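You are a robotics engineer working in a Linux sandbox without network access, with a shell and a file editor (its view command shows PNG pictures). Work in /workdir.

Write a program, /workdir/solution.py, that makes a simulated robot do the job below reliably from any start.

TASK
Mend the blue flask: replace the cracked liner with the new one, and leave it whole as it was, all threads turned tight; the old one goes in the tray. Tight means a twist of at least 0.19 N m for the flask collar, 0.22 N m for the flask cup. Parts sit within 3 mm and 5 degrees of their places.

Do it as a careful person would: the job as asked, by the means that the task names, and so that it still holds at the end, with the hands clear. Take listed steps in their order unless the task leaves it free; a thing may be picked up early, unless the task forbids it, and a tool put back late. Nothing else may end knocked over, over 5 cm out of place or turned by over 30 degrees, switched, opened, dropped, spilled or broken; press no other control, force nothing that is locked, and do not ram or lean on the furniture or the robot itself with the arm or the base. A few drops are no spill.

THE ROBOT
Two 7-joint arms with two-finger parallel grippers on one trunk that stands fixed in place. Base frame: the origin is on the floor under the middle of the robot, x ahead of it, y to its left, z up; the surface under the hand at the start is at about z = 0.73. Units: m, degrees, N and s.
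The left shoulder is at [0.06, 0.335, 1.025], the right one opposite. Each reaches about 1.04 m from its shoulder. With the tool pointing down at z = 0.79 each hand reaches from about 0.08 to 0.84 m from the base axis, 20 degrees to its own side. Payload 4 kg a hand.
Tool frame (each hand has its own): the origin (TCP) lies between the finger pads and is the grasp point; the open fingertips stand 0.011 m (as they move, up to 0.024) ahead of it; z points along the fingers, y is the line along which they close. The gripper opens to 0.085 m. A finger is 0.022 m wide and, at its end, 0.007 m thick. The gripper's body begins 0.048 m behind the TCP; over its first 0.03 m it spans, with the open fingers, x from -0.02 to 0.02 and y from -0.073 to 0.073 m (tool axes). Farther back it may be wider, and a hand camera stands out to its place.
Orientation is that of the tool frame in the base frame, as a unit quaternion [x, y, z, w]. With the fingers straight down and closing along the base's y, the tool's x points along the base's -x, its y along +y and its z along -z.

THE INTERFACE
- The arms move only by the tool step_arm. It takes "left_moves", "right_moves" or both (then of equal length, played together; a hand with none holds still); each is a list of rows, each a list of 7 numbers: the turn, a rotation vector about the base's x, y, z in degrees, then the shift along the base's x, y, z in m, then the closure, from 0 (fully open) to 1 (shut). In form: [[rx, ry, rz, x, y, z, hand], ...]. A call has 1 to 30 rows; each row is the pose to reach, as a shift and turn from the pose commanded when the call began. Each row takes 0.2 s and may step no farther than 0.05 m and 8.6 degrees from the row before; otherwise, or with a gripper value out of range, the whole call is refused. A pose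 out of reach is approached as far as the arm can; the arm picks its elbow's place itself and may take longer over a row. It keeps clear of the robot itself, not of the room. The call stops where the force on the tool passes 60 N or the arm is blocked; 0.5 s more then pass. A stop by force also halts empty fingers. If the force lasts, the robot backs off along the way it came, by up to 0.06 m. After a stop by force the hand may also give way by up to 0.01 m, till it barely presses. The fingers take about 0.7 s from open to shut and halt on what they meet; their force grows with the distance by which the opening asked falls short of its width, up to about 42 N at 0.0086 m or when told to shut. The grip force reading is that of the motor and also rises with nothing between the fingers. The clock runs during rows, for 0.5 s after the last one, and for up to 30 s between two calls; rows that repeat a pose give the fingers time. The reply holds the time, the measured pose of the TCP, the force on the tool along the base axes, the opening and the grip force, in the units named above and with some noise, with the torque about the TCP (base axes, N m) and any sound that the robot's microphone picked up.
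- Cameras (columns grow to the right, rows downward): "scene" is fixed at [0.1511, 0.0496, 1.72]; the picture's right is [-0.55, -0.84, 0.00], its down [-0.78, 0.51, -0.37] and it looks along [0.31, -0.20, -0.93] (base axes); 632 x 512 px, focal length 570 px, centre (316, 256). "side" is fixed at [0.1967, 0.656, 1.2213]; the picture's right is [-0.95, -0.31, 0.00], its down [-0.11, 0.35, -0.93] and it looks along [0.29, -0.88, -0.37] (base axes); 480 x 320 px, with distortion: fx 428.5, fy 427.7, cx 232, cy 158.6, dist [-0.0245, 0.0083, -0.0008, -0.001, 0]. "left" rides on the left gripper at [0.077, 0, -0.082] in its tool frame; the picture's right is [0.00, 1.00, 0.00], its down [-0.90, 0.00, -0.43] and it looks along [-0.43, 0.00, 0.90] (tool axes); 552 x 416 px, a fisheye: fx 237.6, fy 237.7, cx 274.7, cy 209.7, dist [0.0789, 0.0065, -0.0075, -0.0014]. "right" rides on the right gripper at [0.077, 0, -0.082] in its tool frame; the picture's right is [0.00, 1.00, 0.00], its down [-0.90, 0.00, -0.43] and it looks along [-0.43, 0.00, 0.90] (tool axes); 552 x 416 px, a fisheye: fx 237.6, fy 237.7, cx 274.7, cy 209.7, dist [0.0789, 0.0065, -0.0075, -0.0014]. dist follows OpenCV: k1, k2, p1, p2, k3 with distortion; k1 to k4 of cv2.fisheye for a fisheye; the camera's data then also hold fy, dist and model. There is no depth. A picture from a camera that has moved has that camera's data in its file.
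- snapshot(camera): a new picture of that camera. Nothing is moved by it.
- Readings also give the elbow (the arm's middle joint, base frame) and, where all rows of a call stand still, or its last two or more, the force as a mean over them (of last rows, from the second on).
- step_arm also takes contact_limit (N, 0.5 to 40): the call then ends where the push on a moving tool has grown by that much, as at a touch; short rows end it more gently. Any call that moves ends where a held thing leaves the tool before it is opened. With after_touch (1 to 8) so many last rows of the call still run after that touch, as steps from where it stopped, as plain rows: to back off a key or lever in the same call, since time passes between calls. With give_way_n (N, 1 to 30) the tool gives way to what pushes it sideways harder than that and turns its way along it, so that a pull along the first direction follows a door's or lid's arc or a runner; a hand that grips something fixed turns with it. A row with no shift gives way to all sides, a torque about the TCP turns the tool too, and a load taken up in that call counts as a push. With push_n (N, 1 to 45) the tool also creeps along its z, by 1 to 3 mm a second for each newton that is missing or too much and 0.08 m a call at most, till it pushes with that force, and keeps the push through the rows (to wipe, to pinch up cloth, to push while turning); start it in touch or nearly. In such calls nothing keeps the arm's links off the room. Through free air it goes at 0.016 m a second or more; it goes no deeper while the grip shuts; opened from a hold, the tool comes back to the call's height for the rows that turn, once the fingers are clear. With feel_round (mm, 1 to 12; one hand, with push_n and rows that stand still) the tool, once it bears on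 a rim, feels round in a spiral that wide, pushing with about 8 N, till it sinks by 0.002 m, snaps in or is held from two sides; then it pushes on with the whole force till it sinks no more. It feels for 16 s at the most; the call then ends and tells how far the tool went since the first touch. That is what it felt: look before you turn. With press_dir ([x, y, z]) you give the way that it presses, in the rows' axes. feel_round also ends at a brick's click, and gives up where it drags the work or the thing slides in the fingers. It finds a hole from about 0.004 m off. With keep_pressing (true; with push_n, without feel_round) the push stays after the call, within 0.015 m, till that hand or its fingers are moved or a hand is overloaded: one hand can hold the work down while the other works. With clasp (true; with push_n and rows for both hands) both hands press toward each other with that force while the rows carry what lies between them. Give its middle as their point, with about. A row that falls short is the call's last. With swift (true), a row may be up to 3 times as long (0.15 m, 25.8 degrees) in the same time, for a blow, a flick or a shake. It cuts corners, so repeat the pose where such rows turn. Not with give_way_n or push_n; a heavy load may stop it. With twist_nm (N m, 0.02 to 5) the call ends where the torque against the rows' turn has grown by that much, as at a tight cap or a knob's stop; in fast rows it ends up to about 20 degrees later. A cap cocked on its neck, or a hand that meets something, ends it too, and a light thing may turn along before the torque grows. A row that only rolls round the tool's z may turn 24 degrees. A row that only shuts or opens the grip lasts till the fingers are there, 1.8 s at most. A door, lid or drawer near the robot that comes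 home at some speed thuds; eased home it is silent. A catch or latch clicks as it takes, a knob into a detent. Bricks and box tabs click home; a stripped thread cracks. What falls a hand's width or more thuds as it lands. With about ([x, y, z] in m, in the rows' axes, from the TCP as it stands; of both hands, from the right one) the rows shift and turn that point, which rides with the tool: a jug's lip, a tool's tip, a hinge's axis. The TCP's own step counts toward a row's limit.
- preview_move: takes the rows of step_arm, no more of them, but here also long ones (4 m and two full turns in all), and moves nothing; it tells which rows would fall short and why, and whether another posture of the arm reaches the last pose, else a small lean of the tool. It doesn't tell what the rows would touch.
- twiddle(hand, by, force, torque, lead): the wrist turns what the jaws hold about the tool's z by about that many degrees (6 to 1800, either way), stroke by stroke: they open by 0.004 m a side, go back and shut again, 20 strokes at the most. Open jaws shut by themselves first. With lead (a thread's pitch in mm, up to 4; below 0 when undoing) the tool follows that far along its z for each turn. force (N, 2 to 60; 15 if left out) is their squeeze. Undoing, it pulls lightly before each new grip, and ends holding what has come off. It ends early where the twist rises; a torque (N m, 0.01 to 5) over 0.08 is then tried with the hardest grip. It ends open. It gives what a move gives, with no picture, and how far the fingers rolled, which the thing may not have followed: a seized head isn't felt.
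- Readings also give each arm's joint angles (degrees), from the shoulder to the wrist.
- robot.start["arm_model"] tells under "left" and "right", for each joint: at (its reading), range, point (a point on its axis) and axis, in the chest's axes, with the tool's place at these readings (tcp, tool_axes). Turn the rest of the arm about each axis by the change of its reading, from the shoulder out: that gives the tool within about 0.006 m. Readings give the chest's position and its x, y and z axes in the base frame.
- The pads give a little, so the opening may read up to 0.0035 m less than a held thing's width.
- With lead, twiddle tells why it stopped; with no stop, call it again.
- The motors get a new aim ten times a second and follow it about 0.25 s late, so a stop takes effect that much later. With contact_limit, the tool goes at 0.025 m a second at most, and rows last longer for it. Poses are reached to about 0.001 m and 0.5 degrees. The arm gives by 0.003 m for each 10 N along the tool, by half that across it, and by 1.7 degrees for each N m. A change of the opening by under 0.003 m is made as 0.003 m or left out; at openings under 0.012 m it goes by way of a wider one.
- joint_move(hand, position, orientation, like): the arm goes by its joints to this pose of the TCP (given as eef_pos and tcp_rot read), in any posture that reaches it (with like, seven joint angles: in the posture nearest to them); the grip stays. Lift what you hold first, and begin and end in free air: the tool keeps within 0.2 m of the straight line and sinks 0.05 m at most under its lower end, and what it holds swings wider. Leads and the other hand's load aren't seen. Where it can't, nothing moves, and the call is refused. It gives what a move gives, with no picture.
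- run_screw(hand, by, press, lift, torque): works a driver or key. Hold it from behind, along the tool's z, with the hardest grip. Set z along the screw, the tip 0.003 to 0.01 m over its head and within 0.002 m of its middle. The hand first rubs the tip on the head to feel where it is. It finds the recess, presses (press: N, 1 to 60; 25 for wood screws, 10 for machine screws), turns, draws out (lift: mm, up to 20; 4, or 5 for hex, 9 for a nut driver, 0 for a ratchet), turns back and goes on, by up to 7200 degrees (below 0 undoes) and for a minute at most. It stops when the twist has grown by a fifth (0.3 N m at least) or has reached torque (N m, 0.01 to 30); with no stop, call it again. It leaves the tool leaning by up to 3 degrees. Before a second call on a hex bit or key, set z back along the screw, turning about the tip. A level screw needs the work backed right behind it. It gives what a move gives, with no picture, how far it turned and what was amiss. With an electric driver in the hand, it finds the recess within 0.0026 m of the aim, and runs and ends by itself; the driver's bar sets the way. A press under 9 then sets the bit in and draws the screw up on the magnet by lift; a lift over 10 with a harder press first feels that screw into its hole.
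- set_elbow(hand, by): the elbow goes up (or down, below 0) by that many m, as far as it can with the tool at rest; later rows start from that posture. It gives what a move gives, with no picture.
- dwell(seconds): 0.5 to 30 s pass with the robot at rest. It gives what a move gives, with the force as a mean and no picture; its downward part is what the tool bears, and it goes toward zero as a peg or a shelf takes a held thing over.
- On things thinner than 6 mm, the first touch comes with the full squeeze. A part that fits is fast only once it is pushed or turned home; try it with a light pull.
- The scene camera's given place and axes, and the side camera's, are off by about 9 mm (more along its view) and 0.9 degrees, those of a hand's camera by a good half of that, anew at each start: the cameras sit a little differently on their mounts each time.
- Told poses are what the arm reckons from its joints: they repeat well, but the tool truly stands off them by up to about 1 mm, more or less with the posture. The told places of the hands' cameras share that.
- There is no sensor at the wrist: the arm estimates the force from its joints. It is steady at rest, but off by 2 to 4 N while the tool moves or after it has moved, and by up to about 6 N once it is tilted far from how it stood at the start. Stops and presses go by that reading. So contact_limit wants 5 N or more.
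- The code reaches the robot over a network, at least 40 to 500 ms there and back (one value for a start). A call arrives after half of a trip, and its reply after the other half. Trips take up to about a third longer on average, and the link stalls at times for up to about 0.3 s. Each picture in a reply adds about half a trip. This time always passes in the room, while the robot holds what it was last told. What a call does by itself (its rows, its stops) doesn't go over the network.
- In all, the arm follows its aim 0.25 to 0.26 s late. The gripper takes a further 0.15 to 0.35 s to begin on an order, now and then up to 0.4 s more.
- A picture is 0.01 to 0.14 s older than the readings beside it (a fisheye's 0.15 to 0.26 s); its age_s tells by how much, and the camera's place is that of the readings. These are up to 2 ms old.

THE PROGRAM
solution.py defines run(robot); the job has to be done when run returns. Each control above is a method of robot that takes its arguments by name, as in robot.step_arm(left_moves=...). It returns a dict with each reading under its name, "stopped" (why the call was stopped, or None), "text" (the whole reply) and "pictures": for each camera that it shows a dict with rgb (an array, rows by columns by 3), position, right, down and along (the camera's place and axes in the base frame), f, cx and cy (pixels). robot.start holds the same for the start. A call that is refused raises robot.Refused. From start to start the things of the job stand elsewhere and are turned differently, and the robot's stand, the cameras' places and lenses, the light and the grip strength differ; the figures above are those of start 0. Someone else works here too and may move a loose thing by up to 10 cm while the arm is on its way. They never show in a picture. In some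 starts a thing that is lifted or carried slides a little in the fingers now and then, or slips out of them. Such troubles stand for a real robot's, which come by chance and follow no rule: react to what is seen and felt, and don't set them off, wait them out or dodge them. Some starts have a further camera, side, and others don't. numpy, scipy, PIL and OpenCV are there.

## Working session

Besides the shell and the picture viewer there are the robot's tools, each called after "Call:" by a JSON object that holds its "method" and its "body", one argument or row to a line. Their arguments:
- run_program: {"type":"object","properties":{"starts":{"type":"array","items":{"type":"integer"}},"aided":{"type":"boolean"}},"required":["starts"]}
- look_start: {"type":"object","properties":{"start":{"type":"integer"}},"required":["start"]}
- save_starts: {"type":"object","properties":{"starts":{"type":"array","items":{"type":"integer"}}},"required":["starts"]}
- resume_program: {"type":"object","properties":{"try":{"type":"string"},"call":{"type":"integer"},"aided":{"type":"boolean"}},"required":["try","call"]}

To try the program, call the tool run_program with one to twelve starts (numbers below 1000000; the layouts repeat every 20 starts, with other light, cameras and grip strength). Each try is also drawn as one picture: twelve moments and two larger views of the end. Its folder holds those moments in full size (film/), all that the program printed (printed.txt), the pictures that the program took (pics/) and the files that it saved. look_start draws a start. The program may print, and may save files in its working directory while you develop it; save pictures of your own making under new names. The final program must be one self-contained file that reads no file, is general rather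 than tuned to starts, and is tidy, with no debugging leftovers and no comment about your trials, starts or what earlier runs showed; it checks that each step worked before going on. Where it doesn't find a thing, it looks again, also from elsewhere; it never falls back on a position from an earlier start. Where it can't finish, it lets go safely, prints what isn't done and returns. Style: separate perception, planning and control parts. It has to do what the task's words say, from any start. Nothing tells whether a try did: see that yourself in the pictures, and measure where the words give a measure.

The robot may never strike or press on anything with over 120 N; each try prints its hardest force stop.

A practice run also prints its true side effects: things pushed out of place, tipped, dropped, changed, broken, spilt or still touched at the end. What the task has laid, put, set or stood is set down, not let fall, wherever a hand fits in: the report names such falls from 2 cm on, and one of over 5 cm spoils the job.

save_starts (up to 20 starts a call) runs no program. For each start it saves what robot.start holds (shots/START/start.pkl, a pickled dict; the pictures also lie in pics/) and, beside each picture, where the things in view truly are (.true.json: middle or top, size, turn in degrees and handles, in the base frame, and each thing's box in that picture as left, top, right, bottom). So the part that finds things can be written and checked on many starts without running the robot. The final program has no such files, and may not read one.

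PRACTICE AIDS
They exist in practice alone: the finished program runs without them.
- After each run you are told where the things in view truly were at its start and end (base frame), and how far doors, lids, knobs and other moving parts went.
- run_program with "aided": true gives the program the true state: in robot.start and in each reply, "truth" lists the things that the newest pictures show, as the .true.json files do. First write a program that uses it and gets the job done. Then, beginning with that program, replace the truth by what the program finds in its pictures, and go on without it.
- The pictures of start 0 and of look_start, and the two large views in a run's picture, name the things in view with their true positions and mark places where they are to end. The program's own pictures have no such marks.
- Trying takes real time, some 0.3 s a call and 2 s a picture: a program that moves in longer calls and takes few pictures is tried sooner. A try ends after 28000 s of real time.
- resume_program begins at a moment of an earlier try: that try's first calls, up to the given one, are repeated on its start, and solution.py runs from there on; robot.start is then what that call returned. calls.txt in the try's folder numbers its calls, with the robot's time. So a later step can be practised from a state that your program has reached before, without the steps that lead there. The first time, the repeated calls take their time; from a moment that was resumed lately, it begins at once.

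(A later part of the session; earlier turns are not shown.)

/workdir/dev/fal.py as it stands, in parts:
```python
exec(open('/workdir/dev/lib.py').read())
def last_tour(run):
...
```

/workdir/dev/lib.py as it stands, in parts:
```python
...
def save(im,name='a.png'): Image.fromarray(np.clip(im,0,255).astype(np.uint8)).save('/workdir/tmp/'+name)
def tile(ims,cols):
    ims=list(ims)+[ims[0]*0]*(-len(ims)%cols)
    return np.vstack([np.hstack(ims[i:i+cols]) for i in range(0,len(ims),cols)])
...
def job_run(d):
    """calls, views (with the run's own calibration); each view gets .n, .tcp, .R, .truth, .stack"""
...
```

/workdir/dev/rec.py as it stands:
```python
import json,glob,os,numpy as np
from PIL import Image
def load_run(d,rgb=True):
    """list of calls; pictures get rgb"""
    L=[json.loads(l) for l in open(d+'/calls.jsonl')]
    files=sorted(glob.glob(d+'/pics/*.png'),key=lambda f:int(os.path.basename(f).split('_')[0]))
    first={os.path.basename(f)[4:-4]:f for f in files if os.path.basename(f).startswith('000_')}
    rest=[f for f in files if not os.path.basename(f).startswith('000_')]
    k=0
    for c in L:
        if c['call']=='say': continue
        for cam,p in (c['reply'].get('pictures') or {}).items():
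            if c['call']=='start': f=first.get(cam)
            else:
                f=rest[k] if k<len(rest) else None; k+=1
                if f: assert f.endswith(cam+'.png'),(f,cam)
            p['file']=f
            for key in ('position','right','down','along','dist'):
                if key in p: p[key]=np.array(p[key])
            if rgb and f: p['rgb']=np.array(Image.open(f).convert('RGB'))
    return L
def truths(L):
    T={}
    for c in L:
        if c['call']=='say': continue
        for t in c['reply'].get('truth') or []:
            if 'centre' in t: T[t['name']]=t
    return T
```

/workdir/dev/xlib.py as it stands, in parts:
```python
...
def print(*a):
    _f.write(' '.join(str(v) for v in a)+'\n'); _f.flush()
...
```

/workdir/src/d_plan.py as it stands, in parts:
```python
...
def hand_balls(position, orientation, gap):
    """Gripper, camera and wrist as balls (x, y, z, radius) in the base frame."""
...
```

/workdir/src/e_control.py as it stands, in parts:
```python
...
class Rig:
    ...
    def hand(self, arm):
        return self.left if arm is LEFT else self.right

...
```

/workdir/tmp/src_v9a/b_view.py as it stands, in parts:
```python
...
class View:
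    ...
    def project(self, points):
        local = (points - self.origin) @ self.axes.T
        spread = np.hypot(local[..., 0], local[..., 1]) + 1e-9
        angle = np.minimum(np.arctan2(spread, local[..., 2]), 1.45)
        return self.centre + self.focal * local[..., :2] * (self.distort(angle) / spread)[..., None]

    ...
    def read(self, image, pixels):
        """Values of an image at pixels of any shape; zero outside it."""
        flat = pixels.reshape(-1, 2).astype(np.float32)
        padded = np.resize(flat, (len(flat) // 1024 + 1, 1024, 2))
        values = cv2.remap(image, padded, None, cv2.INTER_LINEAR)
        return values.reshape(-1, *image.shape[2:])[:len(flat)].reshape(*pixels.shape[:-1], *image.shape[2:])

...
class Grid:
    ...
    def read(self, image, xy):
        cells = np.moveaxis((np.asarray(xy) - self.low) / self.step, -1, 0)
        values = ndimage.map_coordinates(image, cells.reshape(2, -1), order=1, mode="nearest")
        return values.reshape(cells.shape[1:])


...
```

```bash
cd /workdir; cat dev/show.py | head -40; cat > dev/says.py <<'EOF'
import sys,json,glob
d=glob.glob('/workdir/runs/*'+sys.argv[1])[-1]; on=False; n=0; lim=int(sys.argv[2]) if len(sys.argv)>2 else 30
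keys=sys.argv[3].split(',') if len(sys.argv)>3 else ['TROUBLE','fallen','stand','stood','preview','scene']
for l in open(d+'/calls.jsonl'):
    c=json.loads(l)
    if c['call']!='say': continue
    t=c['text']; on|=t.startswith('TROUBLE')
    if on and any(t.startswith(k) for k in keys):
        print(c['n'],t.replace('array','').replace('np.float64','').replace('np.float32','').replace('  ',' ')[:260]); n+=1
        if n>=lim: break
EOF
for r in 4101 4102 4114; do echo == $r; python dev/says.py 047_start$r 12; done
```

```text
import sys,json,glob,re,numpy as np
np.set_printoptions(precision=4,suppress=True,linewidth=200)
# show.py run [from_call] [to_call] [flags: c calls, t truth]
d=glob.glob('/workdir/runs/*'+sys.argv[1]+'*')[-1] if not sys.argv[1].startswith('/') else sys.argv[1]
a=int(sys.argv[2]) if len(sys.argv)>2 else 0; b=int(sys.argv[3]) if len(sys.argv)>3 else 10**6; fl=sys.argv[4] if len(sys.argv)>4 else ''
last={}; t=0
for l in open(d+'/calls.jsonl'):
    c=json.loads(l)
    if c['call']!='say': t=c['reply'].get('time_s',t)
    ch=[]
    if c['call']!='say':
        for x in c['reply'].get('truth') or []:
            if 'centre' in x and re.search('flask|liner|tray',x['name']):
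                v=(*x['centre'],x.get('tilt',0),x.get('yaw',0)); o=last.get(x['name'])
                if o is None or np.abs(np.array(v[:3])-o[:3]).max()>0.0015 or abs(v[3]-o[3])>1 or ('y' in fl and abs(v[4]-o[4])>2):
                    ch.append(f"{x['name'].replace('flask ','')} {v[:3]} t{v[3]} y{v[4]:.0f}"); last[x['name']]=v
    if not a<=c['n']<=b: continue
    if c['call']=='say': print(c['n'],f'{t:.0f}s',c['text'].replace('np.float64','').replace('np.float32','')[:230]); continue
    r=c['reply']
    if ch and 't' in fl: print(c['n'],'   T',*ch,sep=' | ')
    if 'c' in fl and c['call'] not in('snapshot','start'):
        h='left' if 'left_moves' in c['args'] and 'right_moves' not in c['args'] or c['args'].get('hand')=='left' else 'right'
        print(c['n'],f'{t:.0f}s','/'.join(c['stack'][-4:-1]),h[0],r[h+'_eef_pos'],'F',r[h+'_wrist_force'],'gap',r[h+'_finger_gap'],(r['stopped'] or '')[:70],r.get('sound') or r.get('sounds') or '')
    elif r.get('stopped') and 's' in fl: print(c['n'],'STOP',r['stopped'][:100])
== 4101
163 TROUBLE the new liner was dropped for the test
188 fallen new liner 9 [((0.2), (0.26), [0.733, 0.466, 0.753], 90, 175), ((0.19), (0.26), [0.736, 0.466, 0.753], 90, -5), ((0.17), (0.23), [0.732, 0.465, 0.753], 90, 180)]
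188 scene [] [0.3123 0.1431] {'cup': ([0.2801, 0.0006]), 'stopper': ([ 0.3805, -0.1598]), 'collar': ([ 0.2809, -0.0998]), 'cracked liner': ([ 0.466 , -0.0406])} {'new liner': (([0.8199, 0.4587, 0.7529]), ([-0.9962, 0.0872, 0.  ]))}
188 TROUBLE the new liner cannot be gripped where it lies
210 fallen new liner 11 [((0.21), (0.27), [0.733, 0.464, 0.753], 90, 175), ((0.2), (0.26), [0.733, 0.465, 0.753], 90, -5), ((0.19), (0.25), [0.733, 0.464, 0.753], 90, 180)]
210 scene [] [0.3123 0.1434] {'cup': ([0.2801, 0.0006]), 'stopper': ([ 0.3805, -0.1598]), 'collar': ([ 0.2809, -0.0998]), 'cracked liner': ([ 0.466 , -0.0406])} {'new liner': (([0.8199, 0.4564, 0.7529]), ([-0.9962, 0.0872, 0.  ]))}
210 TROUBLE the new liner cannot be gripped where it lies
232 fallen new liner 10 [((0.2), (0.26), [0.735, 0.466, 0.753], 90, 175), ((0.19), (0.25), [0.735, 0.466, 0.753], 90, -5), ((0.19), (0.25), [0.734, 0.465, 0.753], 90, 180)]
232 scene [] [0.312 0.1431] {'cup': ([0.2801, 0.0006]), 'stopper': ([ 0.3805, -0.1598]), 'collar': ([ 0.2809, -0.0998]), 'cracked liner': ([ 0.466 , -0.0406])} {'new liner': (([0.8212, 0.4587, 0.7529]), ([-0.9962, 0.0872, 0.  ]))}
232 TROUBLE the new liner cannot be gripped where it lies
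254 fallen new liner 11 [((0.22), (0.28), [0.736, 0.466, 0.753], 90, -5), ((0.21), (0.28), [0.733, 0.466, 0.753], 90, 175), ((0.18), (0.24), [0.732, 0.465, 0.753], 90, 180)]
254 scene [] [0.3123 0.1431] {'cup': ([0.2801, 0.0006]), 'stopper': ([ 0.3805, -0.1598]), 'collar': ([ 0.2809, -0.0998]), 'cracked liner': ([ 0.466 , -0.0406])} {'new liner': (([0.6493, 0.4731, 0.7529]), ([ 0.9962, -0.0872, 0.  ]))}
== 4102
168 TROUBLE the cracked liner was dropped for the test
193 fallen cracked liner 1 [((0.17), (0.21), [0.398, -0.176, 0.784], 90, 100)]
193 scene [] [0.4803 0.0593] {'new liner': ([0.3404, 0.1223]), 'stopper': ([ 0.5601, -0.0603]), 'collar': ([0.2808, 0.001 ]), 'cup': ([ 0.374, -0.01 ])} {'cracked liner': (([ 0.4134, -0.2619, 0.7835]), ([-0.1736, 0.9848, 0.  ]))}
194 preview left left hand would fall short: row 11, 12, 13, 14, 15, 16, 17, 18, 19 (row 11: the arm would meet the other arm; short by 0.003 m and 4.0 degrees; another posture of the arm reaches the last pose)
195 preview left left hand would fall short: row 11, 12, 13, 14, 15, 16, 17, 18 (row 11: the arm would meet the other arm; short by 0.002 m and 3.0 degrees; another posture of the arm reaches the last pose)
196 preview left every row is in reach
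198 TROUBLE the left hand fell short of a pose
199 TROUBLE the right hand fell short of a pose
200 TROUBLE the right hand fell short of a pose
201 TROUBLE the right hand fell short of a pose
202 TROUBLE the right hand fell short of a pose
203 TROUBLE the right hand fell short of a pose
== 4114
89 TROUBLE the cup was dropped for the test
113 fallen cup 9 [((0.36), (0.45), [0.342, -0.158, 0.762], 96, 180), ((0.28), (0.34), [0.341, -0.158, 0.762], 96, 170), ((0.21), (0.26), [0.342, -0.158, 0.762], 96, -170)]
113 scene ['cracked liner', 'collar', 'stopper'] [0.4386 0.1006] {'new liner': ([ 0.5207, -0.0201])} {'cup': (([ 0.3818, -0.1585, 0.7664]), ([-0.9945, 0.  , -0.1045]))}
114 preview left left hand would fall short: row 11, 12, 13, 14, 15, 16, 17, 18, 19, 20 (row 11: the arm would meet the other arm; short by 0.001 m and 27.0 degrees; another posture of the arm reaches the last pose)
115 preview left left hand would fall short: row 11, 12, 13, 14, 15, 16, 17, 18, 19, 20 (row 11: the arm would meet the other arm; short by 0.001 m and 30.0 degrees; another posture of the arm reaches the last pose)
116 preview left left hand would fall short: row 10, 11, 12, 13, 14, 15, 16, 17, 18, 19, 20 (row 10: the arm would meet the other arm; short by 0.003 m and 9.0 degrees; another posture of the arm reaches the last pose
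117 preview left left hand would fall short: row 11, 12, 13, 14, 15, 16, 17, 18, 19, 20 (row 11: the arm would meet the other arm; short by 0.01 m and 24.0 degrees; another posture of the arm reaches the last pose)
118 preview left left hand would fall short: row 11, 12, 13, 14, 15, 16, 17, 18, 19, 20 (row 11: the arm would meet the other arm; short by 0.009 m and 28.0 degrees; another posture of the arm reaches the last pose)
119 preview left left hand would fall short: row 10, 11, 12, 13, 14, 15, 16, 17, 18, 19, 20 (row 10: the arm would meet the other arm; short by 0.004 m and 7.0 degrees; another posture of the arm reaches the last pose
120 preview left left hand would fall short: row 10, 11, 12, 13, 14, 15, 16, 17, 18, 19, 20 (row 10: the arm would meet the other arm; short by 0.005 m and 14.0 degrees; no clear posture reaches the last pose from her
121 preview left left hand would fall short: row 10, 11, 12, 13, 14, 15, 16, 17, 18, 19, 20 (row 10: the arm would meet the other arm; short by 0.001 m and 6.0 degrees; another posture of the arm reaches the last pose
122 preview left left hand would fall short: row 10, 11, 12, 13, 14 (row 10: the arm would meet the other arm; short by 0.002 m and 7.0 degrees; another posture of the arm reaches the last pose)
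```

```bash
cd /workdir; python dev/show.py 047_start4102 193 200 c | cut -c1-200; python - <<'EOF'
import json
for l in open('/workdir/runs/047_start4102/calls.jsonl'):
    c=json.loads(l)
    if c['n'] in (198,199) and c['call']!='say': print(c['n'],c['stack'],c['reply']['text'][:900].replace('\n',' | '))
EOF
python dev/says.py 047_start4114 60 | tail -14 | cut -c1-200; echo; python dev/says.py 047_start4110 40 TROUBLE,fallen,stand,stood,scene | cut -c1-240
```

```text
193 359s survey/tour/move r [0.401, -0.2603, 1.1004] F [-1.9, 0.6, 0.7] gap 0.0852  
193 359s find flask [((0.43), [0.4803, 0.0593])]
193 359s find flask [((0.11), [0.7453, -0.028]), ((0.13), [0.3442, 0.1211]), ((0.1), [0.8497, -0.0692])]
193 359s tray 0.89 0.35 Tray(xy=array([ 0.418, -0.196]), yaw=np.int64(0))
193 359s find cracked liner [((0.13), [0.7459, -0.0286]), ((0.15), [0.8625, -0.0705]), ((0.11), [0.7369, 0.0809])]
193 359s fallen cracked liner 1 [((0.17), (0.21), [0.398, -0.176, 0.784], 90, 100)]
193 359s find cup [((0.51), [0.374, -0.01])]
193 359s scene [] [0.4803 0.0593] {'new liner': array([0.3404, 0.1223]), 'stopper': array([ 0.5601, -0.0603]), 'collar': array([0.2808, 0.001 ]), 'cup': array([ 0.374, -0.01 ])} {'cracked liner': (arr
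198 ['mend', 'stand_up', 'fly', 'go', 'move', 'call'] time_s: 374.2 | left_eef_pos: [0.4039, -0.1438, 1.019] | left_tcp_rot: [0.791, -0.61, 0.03, 0.046] | left_wrist_force: [3.4, 36.0, -6.0] | left_ft_torque: [-5.04, 0.34, -0.08] | left_finger_gap: 0.0703 | left_gripper_force: 0.0 | left_joint angles: [49.7, 36.3, -4.0, 60.6, -1.8, 78.5, 22.8] | left_elbow: [0.2251, 0.144, 1.3643] | right_eef_pos: [0.4009, -0.2748, 1.1032] | right_tcp_rot: [0.994, 0.105, 0.006, -0.028] | right_wrist_force: [-4.7, -33.4, 4.9] | right_ft_torque: [2.53, -0.23, 0.68] | right_finger_gap: 0.0835 | right_gripper_force: 0.0 | right_joint angles: [23.5, 3.5, 18.8, 92.6, -4.3, 83.5, 7.8] | right_elbow: [0.0879, -0.3241, 1.4448] | left joints allow a turn about the tool's z of: [170.0, -210.0] | chest position: [0.0, -0.0002, 1.0246] | chest axes: [[1.0, -0.0001, -0.0001], [0.0001, 1.0, 0.0], [0.0001, 0.0, 1.0]]
199 ['mend', 'clear_hands', 'let_go', 'go', 'move', 'call'] time_s: 375.0 | left_eef_pos: [0.4039, -0.1445, 1.0224] | left_tcp_rot: [0.79, -0.61, 0.032, 0.049] | left_wrist_force: [3.4, 34.4, -1.8] | left_ft_torque: [-4.96, 0.31, -0.08] | left_finger_gap: 0.0703 | left_gripper_force: 0.0 | left_joint angles: [49.5, 36.1, -4.2, 60.5, -2.1, 78.5, 22.9] | left_elbow: [0.225, 0.1449, 1.365] | right_eef_pos: [0.4007, -0.2743, 1.1074] | right_tcp_rot: [0.994, 0.106, 0.006, -0.026] | right_wrist_force: [-5.9, -33.2, 2.4] | right_ft_torque: [2.4, -0.59, 0.67] | right_finger_gap: 0.0833 | right_gripper_force: 0.1 | right_joint angles: [23.7, 3.5, 18.7, 91.8, -4.1, 84.3, 7.5] | right_elbow: [0.0869, -0.324, 1.445] | right hand out of reach, approached as far as the arm can: row 1 (row 1: the arm would meet the other arm; short by 0.014 m and 0.0 degrees) | right joints allow a turn about the tool's z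 of: [180.0, -20.0] | chest position: [-0.0001, -0.0002, 1.0246] | chest axes: [[1.0, 0.0, 0.0], 
124 preview left every row is in reach
127 stand cup left [-0.0019 0.  ] 0.53 [ 0.6423 -0.0261 -0.766 ] [ 0.4427 -0.7009 -0.5592] Pose(foot=([ 0.36 , -0.14 , 0.7302]), axis=([ 0., -0., 1.]), quality=0.0)
144 stood Pose(foot=([ 0.361 , -0.1411, 0.7343]), axis=([0.037 , 0.0244, 0.999 ]), quality=0.0) Pose(foot=([ 0.36 , -0.14 , 0.7302]), axis=([ 0., -0., 1.]), quality=0.0)
149 TROUBLE the left hand fell short of a pose
150 TROUBLE the right hand fell short of a pose
151 TROUBLE the right hand fell short of a pose
153 TROUBLE the right hand fell short of a pose
154 TROUBLE the right hand fell short of a pose
156 TROUBLE the right hand fell short of a pose
157 TROUBLE the right hand fell short of a pose
159 TROUBLE the right hand fell short of a pose
160 TROUBLE the right hand fell short of a pose
162 TROUBLE the right hand fell short of a pose
163 TROUBLE the right hand fell short of a pose

100 TROUBLE the stopper was dropped for the test
125 scene ['cracked liner', 'collar'] [0.384 0.066] {'new liner': ([0.2604, 0.1412]), 'cup': ([ 0.3196, -0.0581]), 'stopper': ([ 0.5686, -0.2012])} {}
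267 TROUBLE the collar does not keep its place
293 fallen collar 18 [((0.25), (0.32), [0.302, 0.18, 0.748], 180, 0), ((0.19), (0.25), [0.297, 0.18, 0.756], 119, -170), ((0.19), (0.24), [0.298, 0.179, 0.756], 119, -160)]
293 scene ['new liner'] [0.3826 0.0669] {'cup': ([ 0.3196, -0.0581]), 'stopper': ([ 0.5683, -0.2003]), 'cracked liner': ([ 0.4686, -0.1359])} {'collar': (([0.3018, 0.1795, 0.7671]), ([ 0., 0., -1.]))}
298 stand collar right [ 0.   -0.0023] 0.51 [ 0.2734 0.5818 -0.766 ] [ 0.7633 0.0643 -0.6428] Pose(foot=([0.2813, 0.1784, 0.7586]), axis=([0.9962, 0.0874, 0.  ]), quality=0.0)
314 stood Pose(foot=([0.2814, 0.1788, 0.7558]), axis=([0.9965, 0.083 , 0.0083]), quality=0.0) Pose(foot=([0.2813, 0.1784, 0.7586]), axis=([0.9962, 0.0874, 0.  ]), quality=0.0)
343 fallen collar 22 [((0.26), (0.34), [0.35, 0.189, 0.748], 180, 0), ((0.19), (0.24), [0.346, 0.19, 0.756], 119, 180), ((0.19), (0.24), [0.346, 0.189, 0.756], 119, -170)]
343 scene ['new liner'] [0.3831 0.066 ] {'cup': ([ 0.3196, -0.0581]), 'stopper': ([ 0.5683, -0.2005]), 'cracked liner': ([ 0.4686, -0.1359])} {'collar': (([0.3503, 0.1888, 0.7671]), ([ 0., 0., -1.]))}
349 stand collar right [ 0.0007 -0.0023] 0.52 [ 0.6427 0.0113 -0.766 ] [ 0.7633 0.0643 -0.6428] Pose(foot=([0.2813, 0.1784, 0.7586]), axis=([0.9962, 0.0874, 0.  ]), quality=0.0)
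366 stood Pose(foot=([0.2811, 0.1783, 0.7586]), axis=([0.9966, 0.0825, 0.004 ]), quality=0.0) Pose(foot=([0.2813, 0.1784, 0.7586]), axis=([0.9962, 0.0874, 0.  ]), quality=0.0)
396 fallen collar 23 [((0.27), (0.34), [0.351, 0.189, 0.748], 180, 0), ((0.2), (0.25), [0.347, 0.189, 0.756], 119, -170), ((0.19), (0.24), [0.346, 0.191, 0.756], 119, 170)]
396 scene ['new liner'] [0.3831 0.066 ] {'cup': ([ 0.3196, -0.0581]), 'stopper': ([ 0.5683, -0.2011]), 'cracked liner': ([ 0.4686, -0.1359])} {'collar': (([0.3508, 0.1888, 0.7671]), ([ 0., 0., -1.]))}
401 stand collar right [ 0.0007 -0.0023] 0.55 [ 0.6427 0.0108 -0.766 ] [ 0.7633 0.0643 -0.6428] Pose(foot=([0.2813, 0.1784, 0.7586]), axis=([0.9962, 0.0874, 0.  ]), quality=0.0)
418 stood Pose(foot=([0.2815, 0.1783, 0.7598]), axis=([0.9964, 0.0852, 0.0015]), quality=0.0) Pose(foot=([0.2813, 0.1784, 0.7586]), axis=([0.9962, 0.0874, 0.  ]), quality=0.0)
448 fallen collar 20 [((0.26), (0.34), [0.349, 0.184, 0.748], 180, 0), ((0.18), (0.24), [0.345, 0.184, 0.756], 119, 180), ((0.18), (0.24), [0.344, 0.186, 0.756], 119, 170)]
448 scene ['new liner'] [0.3831 0.066 ] {'cup': ([ 0.3196, -0.0581]), 'stopper': ([ 0.5683, -0.2011]), 'cracked liner': ([ 0.4686, -0.1359])} {'collar': (([0.3488, 0.184 , 0.7671]), ([ 0., 0., -1.]))}
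453 stand collar right [ 0.0007 -0.0015] 0.53 [ 0.6427 0.0102 -0.766 ] [ 0.7633 0.0643 -0.6428] Pose(foot=([0.2813, 0.1784, 0.7586]), axis=([0.9962, 0.0874, 0.  ]), quality=0.0)
470 stood Pose(foot=([0.2817, 0.1783, 0.7595]), axis=([0.9966, 0.082 , 0.0015]), quality=0.0) Pose(foot=([0.2813, 0.1784, 0.7586]), axis=([0.9962, 0.0874, 0.  ]), quality=0.0)
500 fallen collar 22 [((0.28), (0.36), [0.353, 0.195, 0.748], 180, 0), ((0.2), (0.25), [0.349, 0.196, 0.756], 119, 170), ((0.2), (0.25), [0.349, 0.195, 0.756], 119, 180)]
500 scene ['new liner'] [0.3831 0.0663] {'cup': ([ 0.3196, -0.0581]), 'stopper': ([ 0.5683, -0.2011]), 'cracked liner': ([ 0.4686, -0.1359])} {'collar': (([0.3528, 0.1948, 0.7671]), ([ 0., 0., -1.]))}
504 stand collar left [0. 0.] 0.54 [-0.7638 -0.0588 -0.6428] [-0.353 -0.5372 -0.766 ] Pose(foot=([0.3102, 0.1958, 0.7586]), axis=([-0.5425, -0.84 , 0.  ]), quality=0.0)
520 stood Pose(foot=([0.3105, 0.1957, 0.7571]), axis=([-0.5462, -0.8377, -0.0027]), quality=0.0) Pose(foot=([0.3102, 0.1958, 0.7586]), axis=([-0.5425, -0.84 , 0.  ]), quality=0.0)
548 fallen collar 18 [((0.24), (0.31), [0.281, 0.15, 0.748], 180, 0), ((0.2), (0.26), [0.278, 0.147, 0.756], 119, -140), ((0.2), (0.25), [0.277, 0.15, 0.756], 119, -160)]
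548 scene ['new liner'] [0.3831 0.0663] {'cup': ([ 0.3196, -0.0581]), 'stopper': ([ 0.5683, -0.2011]), 'cracked liner': ([ 0.4686, -0.1359])} {'collar': (([0.281 , 0.1503, 0.7671]), ([ 0., 0., -1.]))}
554 stand collar right [ 0.0007 -0.0023] 0.54 [ 0.5232 0.3734 -0.766 ] [-0.7615 -0.0833 -0.6428] Pose(foot=([0.2986, 0.162 , 0.7586]), axis=([-0.9945, -0.1052, 0.  ]), quality=0.0)
573 stood Pose(foot=([0.2979, 0.1623, 0.7577]), axis=([-0.9951, -0.0989, -0.0051]), quality=0.0) Pose(foot=([0.2986, 0.162 , 0.7586]), axis=([-0.9945, -0.1052, 0.  ]), quality=0.0)
601 fallen collar 1 [((0.19), (0.27), [0.228, 0.161, 0.748], 180, 0)]
601 scene ['new liner'] [0.3831 0.066 ] {'cup': ([ 0.3196, -0.0581]), 'stopper': ([ 0.5683, -0.2011]), 'cracked liner': ([ 0.4686, -0.1359])} {'collar': (([0.2278, 0.1605, 0.7671]), ([ 0., 0., -1.]))}
606 stand collar right [ 0.0015 -0.0015] 0.48 [ 0.2061 0.6088 -0.766 ] [ 0.7633 0.0643 -0.6428] Pose(foot=([0.2813, 0.1784, 0.7586]), axis=([0.9962, 0.0874, 0.  ]), quality=0.0)
622 stood Pose(foot=([0.2813, 0.178 , 0.7571]), axis=([0.9964, 0.0842, 0.001 ]), quality=0.0) Pose(foot=([0.2813, 0.1784, 0.7586]), axis=([0.9962, 0.0874, 0.  ]), quality=0.0)
651 fallen collar 23 [((0.27), (0.35), [0.355, 0.18, 0.748], 180, 0), ((0.19), (0.24), [0.354, 0.184, 0.756], 119, 120), ((0.19), (0.24), [0.352, 0.179, 0.756], 119, -170)]
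651 scene ['new liner'] [0.3831 0.0663] {'cup': ([ 0.3196, -0.0581]), 'stopper': ([ 0.5683, -0.2011]), 'cracked liner': ([ 0.4686, -0.1359])} {'collar': (([0.3553, 0.1803, 0.7671]), ([ 0., 0., -1.]))}
656 stand collar right [ 0.0007 -0.0023] 0.53 [ 0.6428 0.0021 -0.766 ] [ 0.7633 0.0643 -0.6428] Pose(foot=([0.2813, 0.1784, 0.7586]), axis=([0.9962, 0.0874, 0.  ]), quality=0.0)
673 stood Pose(foot=([0.2808, 0.1777, 0.7603]), axis=([ 0.9967, 0.0817, -0.0028]), quality=0.0) Pose(foot=([0.2813, 0.1784, 0.7586]), axis=([0.9962, 0.0874, 0.  ]), quality=0.0)
703 fallen collar 23 [((0.26), (0.34), [0.348, 0.187, 0.748], 180, 0), ((0.2), (0.25), [0.344, 0.188, 0.756], 119, 170), ((0.2), (0.25), [0.345, 0.187, 0.756], 119, -170)]
703 scene ['new liner'] [0.3828 0.0669] {'cup': ([ 0.3196, -0.0581]), 'stopper': ([ 0.5683, -0.2011]), 'cracked liner': ([ 0.4686, -0.1359])} {'collar': (([0.348 , 0.1868, 0.7671]), ([ 0., 0., -1.]))}
708 stand collar right [ 0.0007 -0.0023] 0.51 [ 0.6427 0.0124 -0.766 ] [ 0.7633 0.0643 -0.6428] Pose(foot=([0.2813, 0.1784, 0.7586]), axis=([0.9962, 0.0874, 0.  ]), quality=0.0)
726 stood Pose(foot=([0.2801, 0.1781, 0.7598]), axis=([ 0.997 , 0.0769, -0.0049]), quality=0.0) Pose(foot=([0.2813, 0.1784, 0.7586]), axis=([0.9962, 0.0874, 0.  ]), quality=0.0)
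756 fallen collar 21 [((0.27), (0.34), [0.352, 0.185, 0.748], 180, 0), ((0.19), (0.24), [0.348, 0.184, 0.756], 119, -170), ((0.19), (0.24), [0.351, 0.188, 0.756], 119, 120)]Traceback (most recent call last):
  File "/workdir/dev/show.py", line 23, in <module>
    print(c['n'],f'{t:.0f}s','/'.join(c['stack'][-4:-1]),h[0],r[h+'_eef_pos'],'F',r[h+'_wrist_force'],'gap',r[h+'_finger_gap'],(r['stopped'] or '')[:70],r.get('sound') or r.get('sounds') or '')
                                                              ~^^^^^^^^^^^^^^
KeyError: 'left_eef_pos'
```

```bash
cd /workdir; for r in 4100 4105 4107 4103; do echo == $r; python dev/says.py 047_start$r 10 TROUBLE,fallen,stand,stood | cut -c1-250; done
```

```text
== 4100
120 TROUBLE the collar was dropped for the test
== 4105
70 TROUBLE the cup was dropped for the test
94 fallen cup 7 [((0.4), (0.51), [0.527, -0.039, 0.764], 96, -60), ((0.24), (0.3), [0.527, -0.038, 0.764], 96, -50), ((0.2), (0.26), [0.524, -0.041, 0.764], 96, -70)]
97 stand cup right [0. 0.] 0.44 [-0.228 0.445 -0.866] [ 0.9115 0.0612 -0.4067] Pose(foot=([ 0.5  , -0.04 , 0.7315]), axis=([0., 0., 1.]), quality=0.0)
117 stood Pose(foot=([ 0.4999, -0.0403, 0.7302]), axis=([-0.0058, 0.0483, 0.9988]), quality=0.0) Pose(foot=([ 0.5  , -0.04 , 0.7315]), axis=([0., 0., 1.]), quality=0.0)
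== 4107
159 TROUBLE the cracked liner was dropped for the test
184 fallen cracked liner 5 [((0.31), (0.38), [0.472, -0.214, 0.77], 80, 10), ((0.22), (0.27), [0.47, -0.215, 0.768], 102, -170), ((0.17), (0.22), [0.47, -0.216, 0.768], 102, -165)]
188 stand cracked liner right [-0.0007 0.  ] 0.45 [-0.3386 -0.0486 -0.9397] [ 0.4938 -0.7114 -0.5  ] Pose(foot=([ 0.48 , -0.3  , 0.7296]), axis=([ 0., -0., 1.]), quality=0.0)
206 stood Pose(foot=([ 0.4805, -0.3008, 0.7318]), axis=([0.0243, 0.0192, 0.9995]), quality=0.0) Pose(foot=([ 0.48 , -0.3  , 0.7296]), axis=([ 0., -0., 1.]), quality=0.0)
249 TROUBLE the cracked liner has slipped out of the right hand
== 4103
61 TROUBLE the cup was dropped for the test
85 fallen cup 0 []
294 TROUBLE the cup is not found
319 fallen cup 0 []
337 TROUBLE the cup is not found
361 fallen cup 0 []
379 TROUBLE the cup is not found
403 fallen cup 1 [((0.16), (0.2), [0.718, 0.665, 0.763], 96, 90)]
403 TROUBLE the cup cannot be gripped where it lies
425 fallen cup 0 []
```

```bash
cd /workdir; python dev/show.py 047_start4110 125 293 | grep -v "tray\|bare\|tight\|note\|slide" | tail -32 | cut -c1-200; cat dev/mont.py; cat > dev/crop.py <<'EOF'
# crop.py run x y z first_call last_call [half]: crops round a point in the views between two calls
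exec(open('/workdir/dev/lib.py').read())
L,V=job_run(sys.argv[1]); P=np.array([float(v) for v in sys.argv[2:5]]); a,b=int(sys.argv[5]),int(sys.argv[6]); h=int(sys.argv[7]) if len(sys.argv)>7 else 40
ims=[]
for v in V:
    if a<=v.n<=b:
        u=v.project(P).round().astype(int); im=np.pad(v.picture['rgb'],((200,200),(200,200),(0,0)))
        if v.read(v.clear,v.project(P)[None])[0]<0.5: continue
        c=cv2.resize(im[u[1]+200-h:u[1]+200+h,u[0]+200-h:u[0]+200+h],(240,240),interpolation=cv2.INTER_CUBIC)
        cv2.putText(c,f'{v.n}{v.hand[0]}',(3,14),0,0.5,(255,0,0),1); ims.append(c)
save(tile(ims[:15],5),'c.png')
EOF
timeout 300 python dev/crop.py 047_start4110 0.302 0.18 0.75 255 298
```

```text
182 368s flask ['cracked liner'] [0.3832 0.0634] [0.3832 0.0634] 0.39 0.41
188 377s pull cracked liner 0.0116 [ 3.4  1.3 -1.9]
192 383s find new liner [((0.32), [0.2604, 0.1432]), ((0.15), [0.3164, 0.0572]), ((0.17), [0.317, 0.1411])]
194 390s down cracked liner [0.0015 0.0001 0.0002]
203 404s flask [] [0.3836 0.0638] [0.3832 0.0634] 0.44 0.49
203 404s find cracked liner [((0.1), [0.4494, -0.0536]), ((0.09), [0.414, -0.0987]), ((0.12), [0.4293, -0.0803])]
207 411s locate new liner False (array([ 0.0003, -0.0013]), (0.39))
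209 412s locate new liner True (array([-0.0006, -0.0009]), (0.47))
220 434s seat new liner 0.0002 [ 0.0002 -0.0002]
228 446s flask ['new liner'] [0.3834 0.0636] [0.3841 0.0636] 0.36 0.43
228 446s find cracked liner [((0.11), [0.4546, -0.049]), ((0.09), [0.4135, -0.0996]), ((0.11), [0.4283, -0.0867])]
231 451s locate collar False (array([0.0003, 0.0003]), (0.5))
233 455s find collar [((0.12), [0.4753, -0.0258]), ((0.38), [0.4562, 0.0922]), ((0.03), [0.4908, 0.0863])]
233 455s locate collar True (array([-0.0646,  0.0519]), (0.38))
235 458s find collar [((0.43), [0.4571, 0.0931])]
235 458s locate collar False (array([-0.0637,  0.0528]), (0.43))
239 467s find collar [((0.28), [0.4581, 0.0925]), ((0.13), [0.3793, 0.1846]), ((0.09), [0.3508, 0.1659])]
239 467s locate collar True (array([ 0.0009, -0.0009]), (0.28))
247 482s find cracked liner [((0.14), [0.4353, -0.024]), ((0.12), [0.3798, -0.0473]), ((0.1), [0.4812, -0.0111])]
251 486s find stopper [((0.3), [0.5664, -0.2021])]
251 486s find cracked liner [((0.12), [0.3667, -0.0624]), ((0.11), [0.421, -0.0418]), ((0.13), [0.4797, -0.1008])]
254 495s down collar [-0.0003 -0.      0.0065]
264 512s flask ['new liner'] [0.3845 0.0633] [0.3834 0.0633] 0.35 0.44
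264 512s find collar [((0.15), [0.2948, 0.173]), ((0.15), [0.3654, 0.1509]), ((0.14), [0.3344, 0.1775])]
267 520s find collar [((0.08), [0.2841, 0.1729]), ((0.14), [0.3893, 0.1386]), ((0.05), [0.3489, 0.1201])]
267 520s locate collar False None
267 520s TROUBLE the collar does not keep its place
293 572s find flask [((0.33), [0.3826, 0.0669]), ((0.14), [0.468, -0.136])]
293 572s find flask [((0.27), [0.3829, 0.0669]), ((0.12), [0.4699, -0.1366])]
293 572s find collar [((0.19), [0.2966, 0.1877]), ((0.07), [0.6829, -0.1623]), ((0.12), [0.392, -0.1935])]
293 572s fallen collar 18 [((0.25), (0.32), [0.302, 0.18, 0.748], 180, 0), ((0.19), (0.25), [0.297, 0.18, 0.756], 119, -170), ((0.19), (0.24), [0.298, 0.179, 0.756], 119, -160)]
293 572s scene ['new liner'] [0.3826 0.0669] {'cup': array([ 0.3196, -0.0581]), 'stopper': array([ 0.5683, -0.2003]), 'cracked liner': array([ 0.4686, -0.1359])} {'collar': (array([0.3018, 0.1795, 0.7
# mont.py PREFIX: the left camera just before the cup goes on, and after it is tight
import sys,cv2,glob,numpy as np,json
tiles=[]
for d in sorted(glob.glob('runs/'+sys.argv[1]+'*')):
    f=sorted(glob.glob(d+'/pics/*left.png'),key=lambda x:int(x.split('/')[-1].split('_')[0]))
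    def dark(x):
        im=cv2.imread(x).astype(float).mean(2); return im[135:190,250:300].mean()/np.percentile(im[:300,120:430],90)
    k=max(i for i,x in enumerate(f) if dark(x)<0.45 and json.load(open(x[:-3]+'json'))['position'][2]<0.92)
    t=np.hstack([cv2.imread(x)[0:330,175:375] for x in (f[k],f[k+1])])
    tiles.append(cv2.putText(cv2.resize(t,None,fx=.8,fy=.8,interpolation=cv2.INTER_AREA),d.split('start')[-1],(4,20),0,.7,(0,255,0),2))
tiles+= [0*tiles[0]]*(-len(tiles)%4)
cv2.imwrite('tmp/m.png',np.vstack([np.hstack(tiles[i:i+4]) for i in range(0,len(tiles),4)]))
```

View /workdir/tmp/c.png

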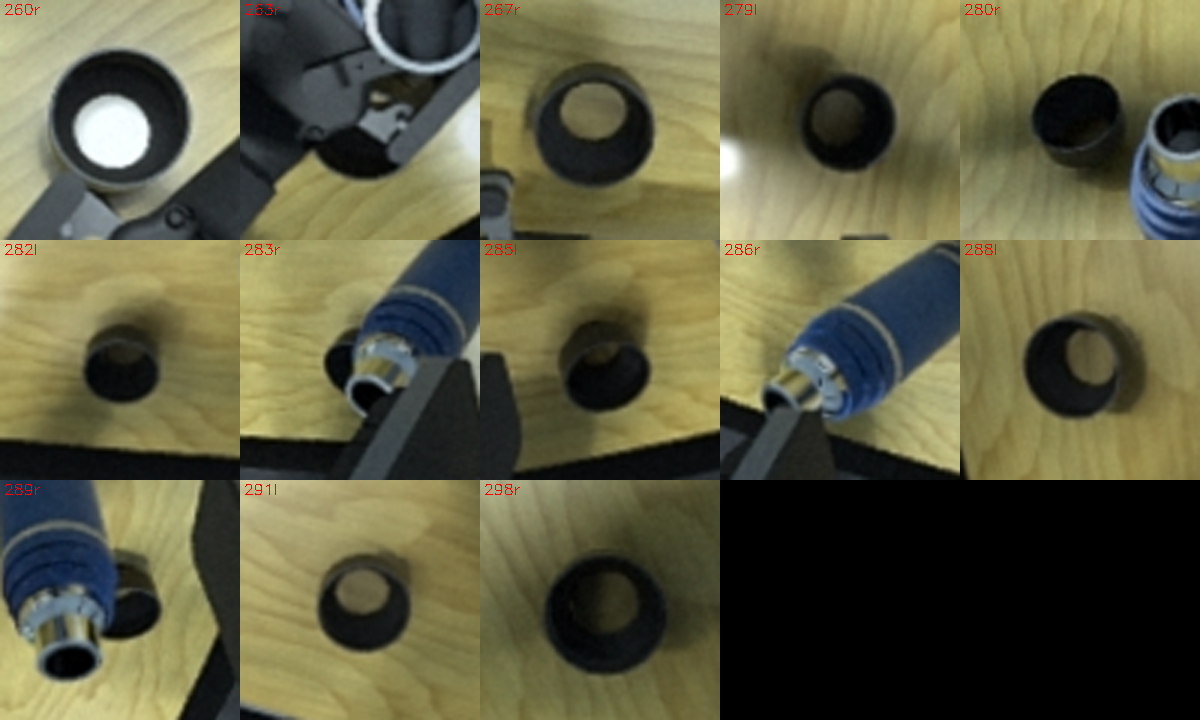

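```bash
cd /workdir; python dev/show.py 047_start4110 236 257 c | grep -v "tray\|bare\|find" | cut -c1-200; python - <<'EOF'
import json,cv2,numpy as np,glob
from scipy.spatial.transform import Rotation as R
for l in open('/workdir/runs/047_start4110/calls.jsonl'):
    c=json.loads(l)
    if c['call']!='say' and c['n'] in (240,241,242,246,250,253,254): print(c['n'],R.from_quat(c['reply']['right_tcp_rot']).as_matrix()[:,2].round(2),c['reply']['text'].split('\n')[-1][:100])
fs=[f for f in sorted(glob.glob('/workdir/runs/047_start4110/pics/*right.png'))]
print([f.split('/')[-1] for f in fs][20:60])
EOF
```

```text
236 463s fly/go/move r [0.4626, 0.0917, 0.9992] F [1.7, -0.8, -1.8] gap 0.0825  
237 464s fly/go/move r [0.4629, 0.0919, 0.9988] F [1.6, -1.1, -2.0] gap 0.0825  
238 467s fly/go/move r [0.4636, 0.0916, 0.7975] F [1.1, 0.4, -2.3] gap 0.0825  
239 467s locate collar True (array([ 0.0009, -0.0009]), (0.28))
240 468s close_on/go/move r [0.4637, 0.0903, 0.7976] F [1.3, 0.4, -1.5] gap 0.0825  
241 471s close_on/feel/move r [0.4644, 0.0909, 0.7555] F [0.2, 1.0, -1.4] gap 0.0825  
242 473s grip/set_gap/rows r [0.4644, 0.0908, 0.7558] F [0.1, 1.1, -1.4] gap 0.0574  
243 473s note collar 0
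244 476s bring/go/move r [0.4646, 0.0909, 0.9634] F [3.8, -1.6, -2.2] gap 0.0574  
245 481s bring/go/move r [0.2534, 0.159, 0.9626] F [0.3, 2.2, -1.3] gap 0.0574  
246 482s bring/go/move r [0.2535, 0.159, 0.9626] F [0.1, 2.0, -1.4] gap 0.0574  
247 482s slide collar 15.5 -17.0 -0.12
248 484s bring/go/move r [0.2533, 0.1589, 0.9787] F [1.0, 1.5, -0.9] gap 0.0574  
249 485s _tipping_carry/carry/raise_elbow r [0.2533, 0.1588, 0.9787] F [1.0, 2.0, -0.8] gap 0.0574  
250 486s bring/go/move r [0.25, 0.1564, 0.9779] F [2.5, 0.5, -1.4] gap 0.0574  
251 486s slide collar 0.5 0.5 0.99
252 491s bring/go/move r [0.2498, 0.1553, 0.8098] F [3.1, 1.0, 1.0] gap 0.0574  
253 494s lower/feel/move r [0.2497, 0.1554, 0.7772] F [2.3, 1.0, 2.2] gap 0.0574 stopped in row 11 (right hand): the force on the tool changed by as mu 
254 495s lower/feel/move r [0.2498, 0.1554, 0.7772] F [2.7, 1.1, 1.1] gap 0.0574 stopped in row 2 (right hand): the force on the tool changed by as muc 
254 495s down collar [-0.0003 -0.      0.0065]
255 496s let_go/set_gap/rows r [0.2498, 0.1554, 0.7771] F [2.6, 1.1, 1.2] gap 0.0828  
256 499s let_go/go/move r [0.2496, 0.155, 0.9999] F [1.3, 1.1, -0.1] gap 0.0828  
257 503s fly/go/move r [0.3838, 0.064, 0.9992] F [1.1, 0.8, -1.3] gap 0.0828  
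240 [-0.4   0.09 -0.91] chest axes: [[1.0, 0.0, 0.0], [0.0, 1.0, 0.0], [0.0, 0.0, 1.0]]
241 [-0.4   0.09 -0.91] chest axes: [[1.0, 0.0, 0.0], [0.0, 1.0, 0.0], [0.0, 0.0, 1.0]]
242 [-0.4   0.09 -0.91] chest axes: [[1.0, 0.0, 0.0], [0.0, 1.0, 0.0], [0.0, 0.0, 1.0]]
246 [ 0.4   0.06 -0.91] chest axes: [[1.0, 0.0, 0.0], [0.0, 1.0, 0.0], [0.0, 0.0, 1.0]]
250 [ 0.61  0.25 -0.75] chest axes: [[1.0, 0.0, 0.0], [0.0, 1.0, 0.0], [0.0, 0.0, 1.0]]
253 [ 0.6   0.26 -0.76] stopped in row 11 (right hand): the force on the tool changed by as much as was asked; the commanded
254 [ 0.6   0.26 -0.76] stopped in row 2 (right hand): the force on the tool changed by as much as was asked; the commanded 
['1078_right.png', '1081_right.png', '1084_right.png', '1091_right.png', '109_right.png', '1126_right.png', '1129_right.png', '1132_right.png', '1135_right.png', '1138_right.png', '1146_right.png', '116_right.png', '139_right.png', '143_right.png', '146_right.png', '149_right.png', '152_right.png', '158_right.png', '170_right.png', '173_right.png', '199_right.png', '205_right.png', '213_right.png', '217_right.png', '223_right.png', '228_right.png', '236_right.png', '239_right.png', '245_right.png', '247_right.png', '251_right.png', '254_right.png', '263_right.png', '266_right.png', '270_right.png', '272_right.png', '275_right.png', '279_right.png', '283_right.png', '287_right.png']
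```

```bash
cd /workdir; cat > tmp/v.py <<'EOF'
exec(open('/workdir/dev/lib.py').read())
L,V=job_run('047_start4110')
ims=[cv2.putText(v.picture['rgb'][120:416,100:452].copy(),str(v.n),(3,14),0,0.6,(255,0,0),2) for v in V if v.n in (239,243,247,251)]
save(cv2.resize(tile(ims,2),None,fx=1.5,fy=1.5,interpolation=cv2.INTER_CUBIC),'c.png')
EOF
timeout 200 python tmp/v.py
```

```text
(no output)
```

View /workdir/tmp/c.png

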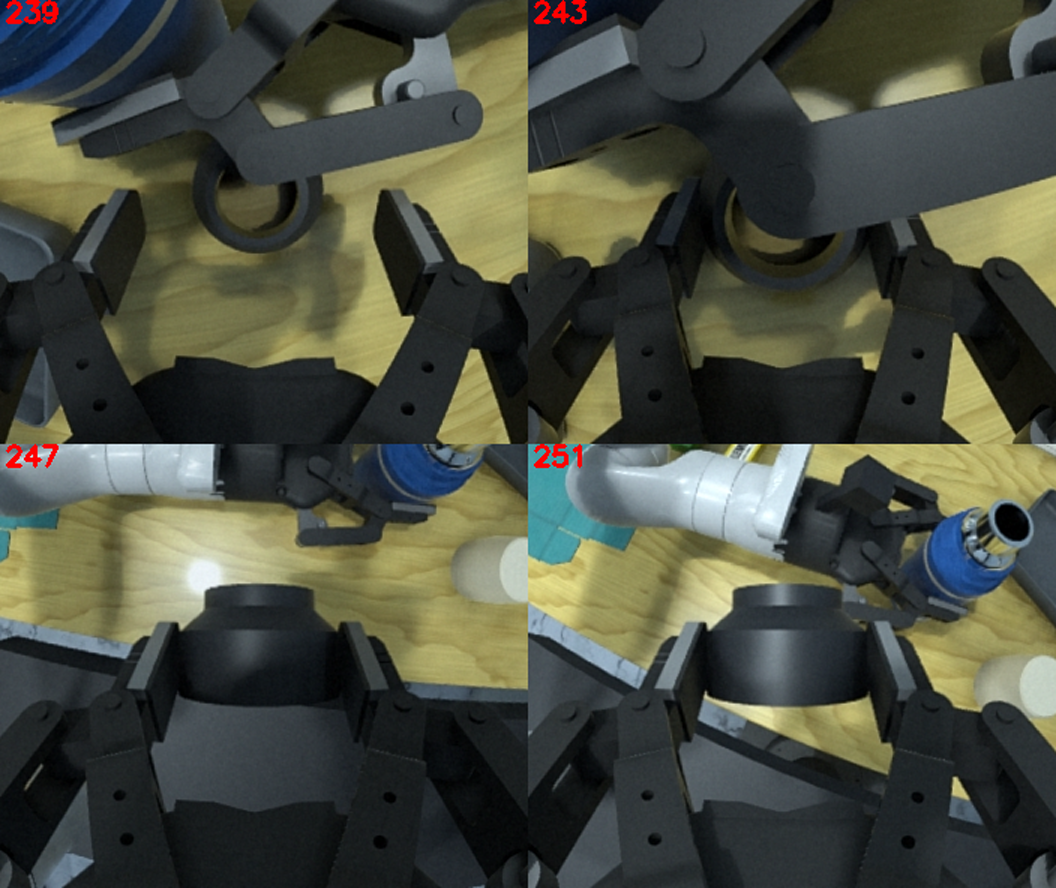

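```bash
cd /workdir; ls runs | cut -d_ -f1 | sort | uniq -c | tail -12; ls runs/044_start3013; head -5 runs/044_start3013/calls.txt | cut -c1-300; cat > dev/near.py <<'EOF'
exec(open('/workdir/dev/lib.py').read())
import json,os
for d in sorted(glob.glob('/workdir/runs/04[0-2]_*')+glob.glob('/workdir/runs/03[6-9]_*')+glob.glob('/workdir/runs/047_*')):
    if not os.path.exists(d+'/calls.jsonl'): continue
    best=(9,)
    for l in open(d+'/calls.jsonl'):
        c=json.loads(l)
        if c['call'] in('say','preview_move','snapshot','start') or 'tour' in c['stack'] or 'left_eef_pos' not in c['reply']: continue
        r=c['reply']; P={h:(np.array(r[h+'_eef_pos']),Rotation.from_quat(r[h+'_tcp_rot']).as_matrix()) for h in('left','right')}
        if P['left'][1][2,2]>-0.2: continue
        A,B=(hand_balls(*P[h],r[h+'_finger_gap']) for h in P)
        g=(np.linalg.norm(A[:,None,:3]-B[None,:,:3],axis=2)-A[:,None,3]-B[None,:,3]).min()
        if g<best[0]: best=(round(g,3),c['n'],c['stack'][1:3],P['left'][0],P['right'][0])
    if best[0]<0.09: print(d[-14:],*best)
EOF
timeout 500 python dev/near.py
```

```text
      2 036
      4 037
     12 038
     12 039
      2 040
      1 041
     12 042
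     12 043
     12 044
      8 045
      1 046
      8 047
calls.txt
film
film.png
pics
printed.txt
solution.py
1 4.2 s joint_move
2 7.1 s joint_move
3 9.6 s step_arm
4 9.8 s snapshot
5 10.1 s snapshot
/042_start2004 0.043 36 ['take_hold', 'move_aside'] [ 0.36 -0.08  1.  ] [ 0.4  -0.26  1.1 ]
/042_start2006 0.048 20 ['take_hold', 'move_aside'] [0.4 0.3 1.1] [0.56 0.21 1.  ]
/047_start4102 -0.003 209 ['give_up', 'clear_hands'] [ 0.4  -0.14  1.02] [ 0.4  -0.27  1.11]
/047_start4110 -0.03 569 ['stand_up', 'follow'] [0.4 0.3 1.1] [0.28 0.16 0.79]
/047_start4114 -0.033 136 ['stand_up', 'follow'] [ 0.36 -0.15  0.82] [ 0.4  -0.26  1.1 ]
```

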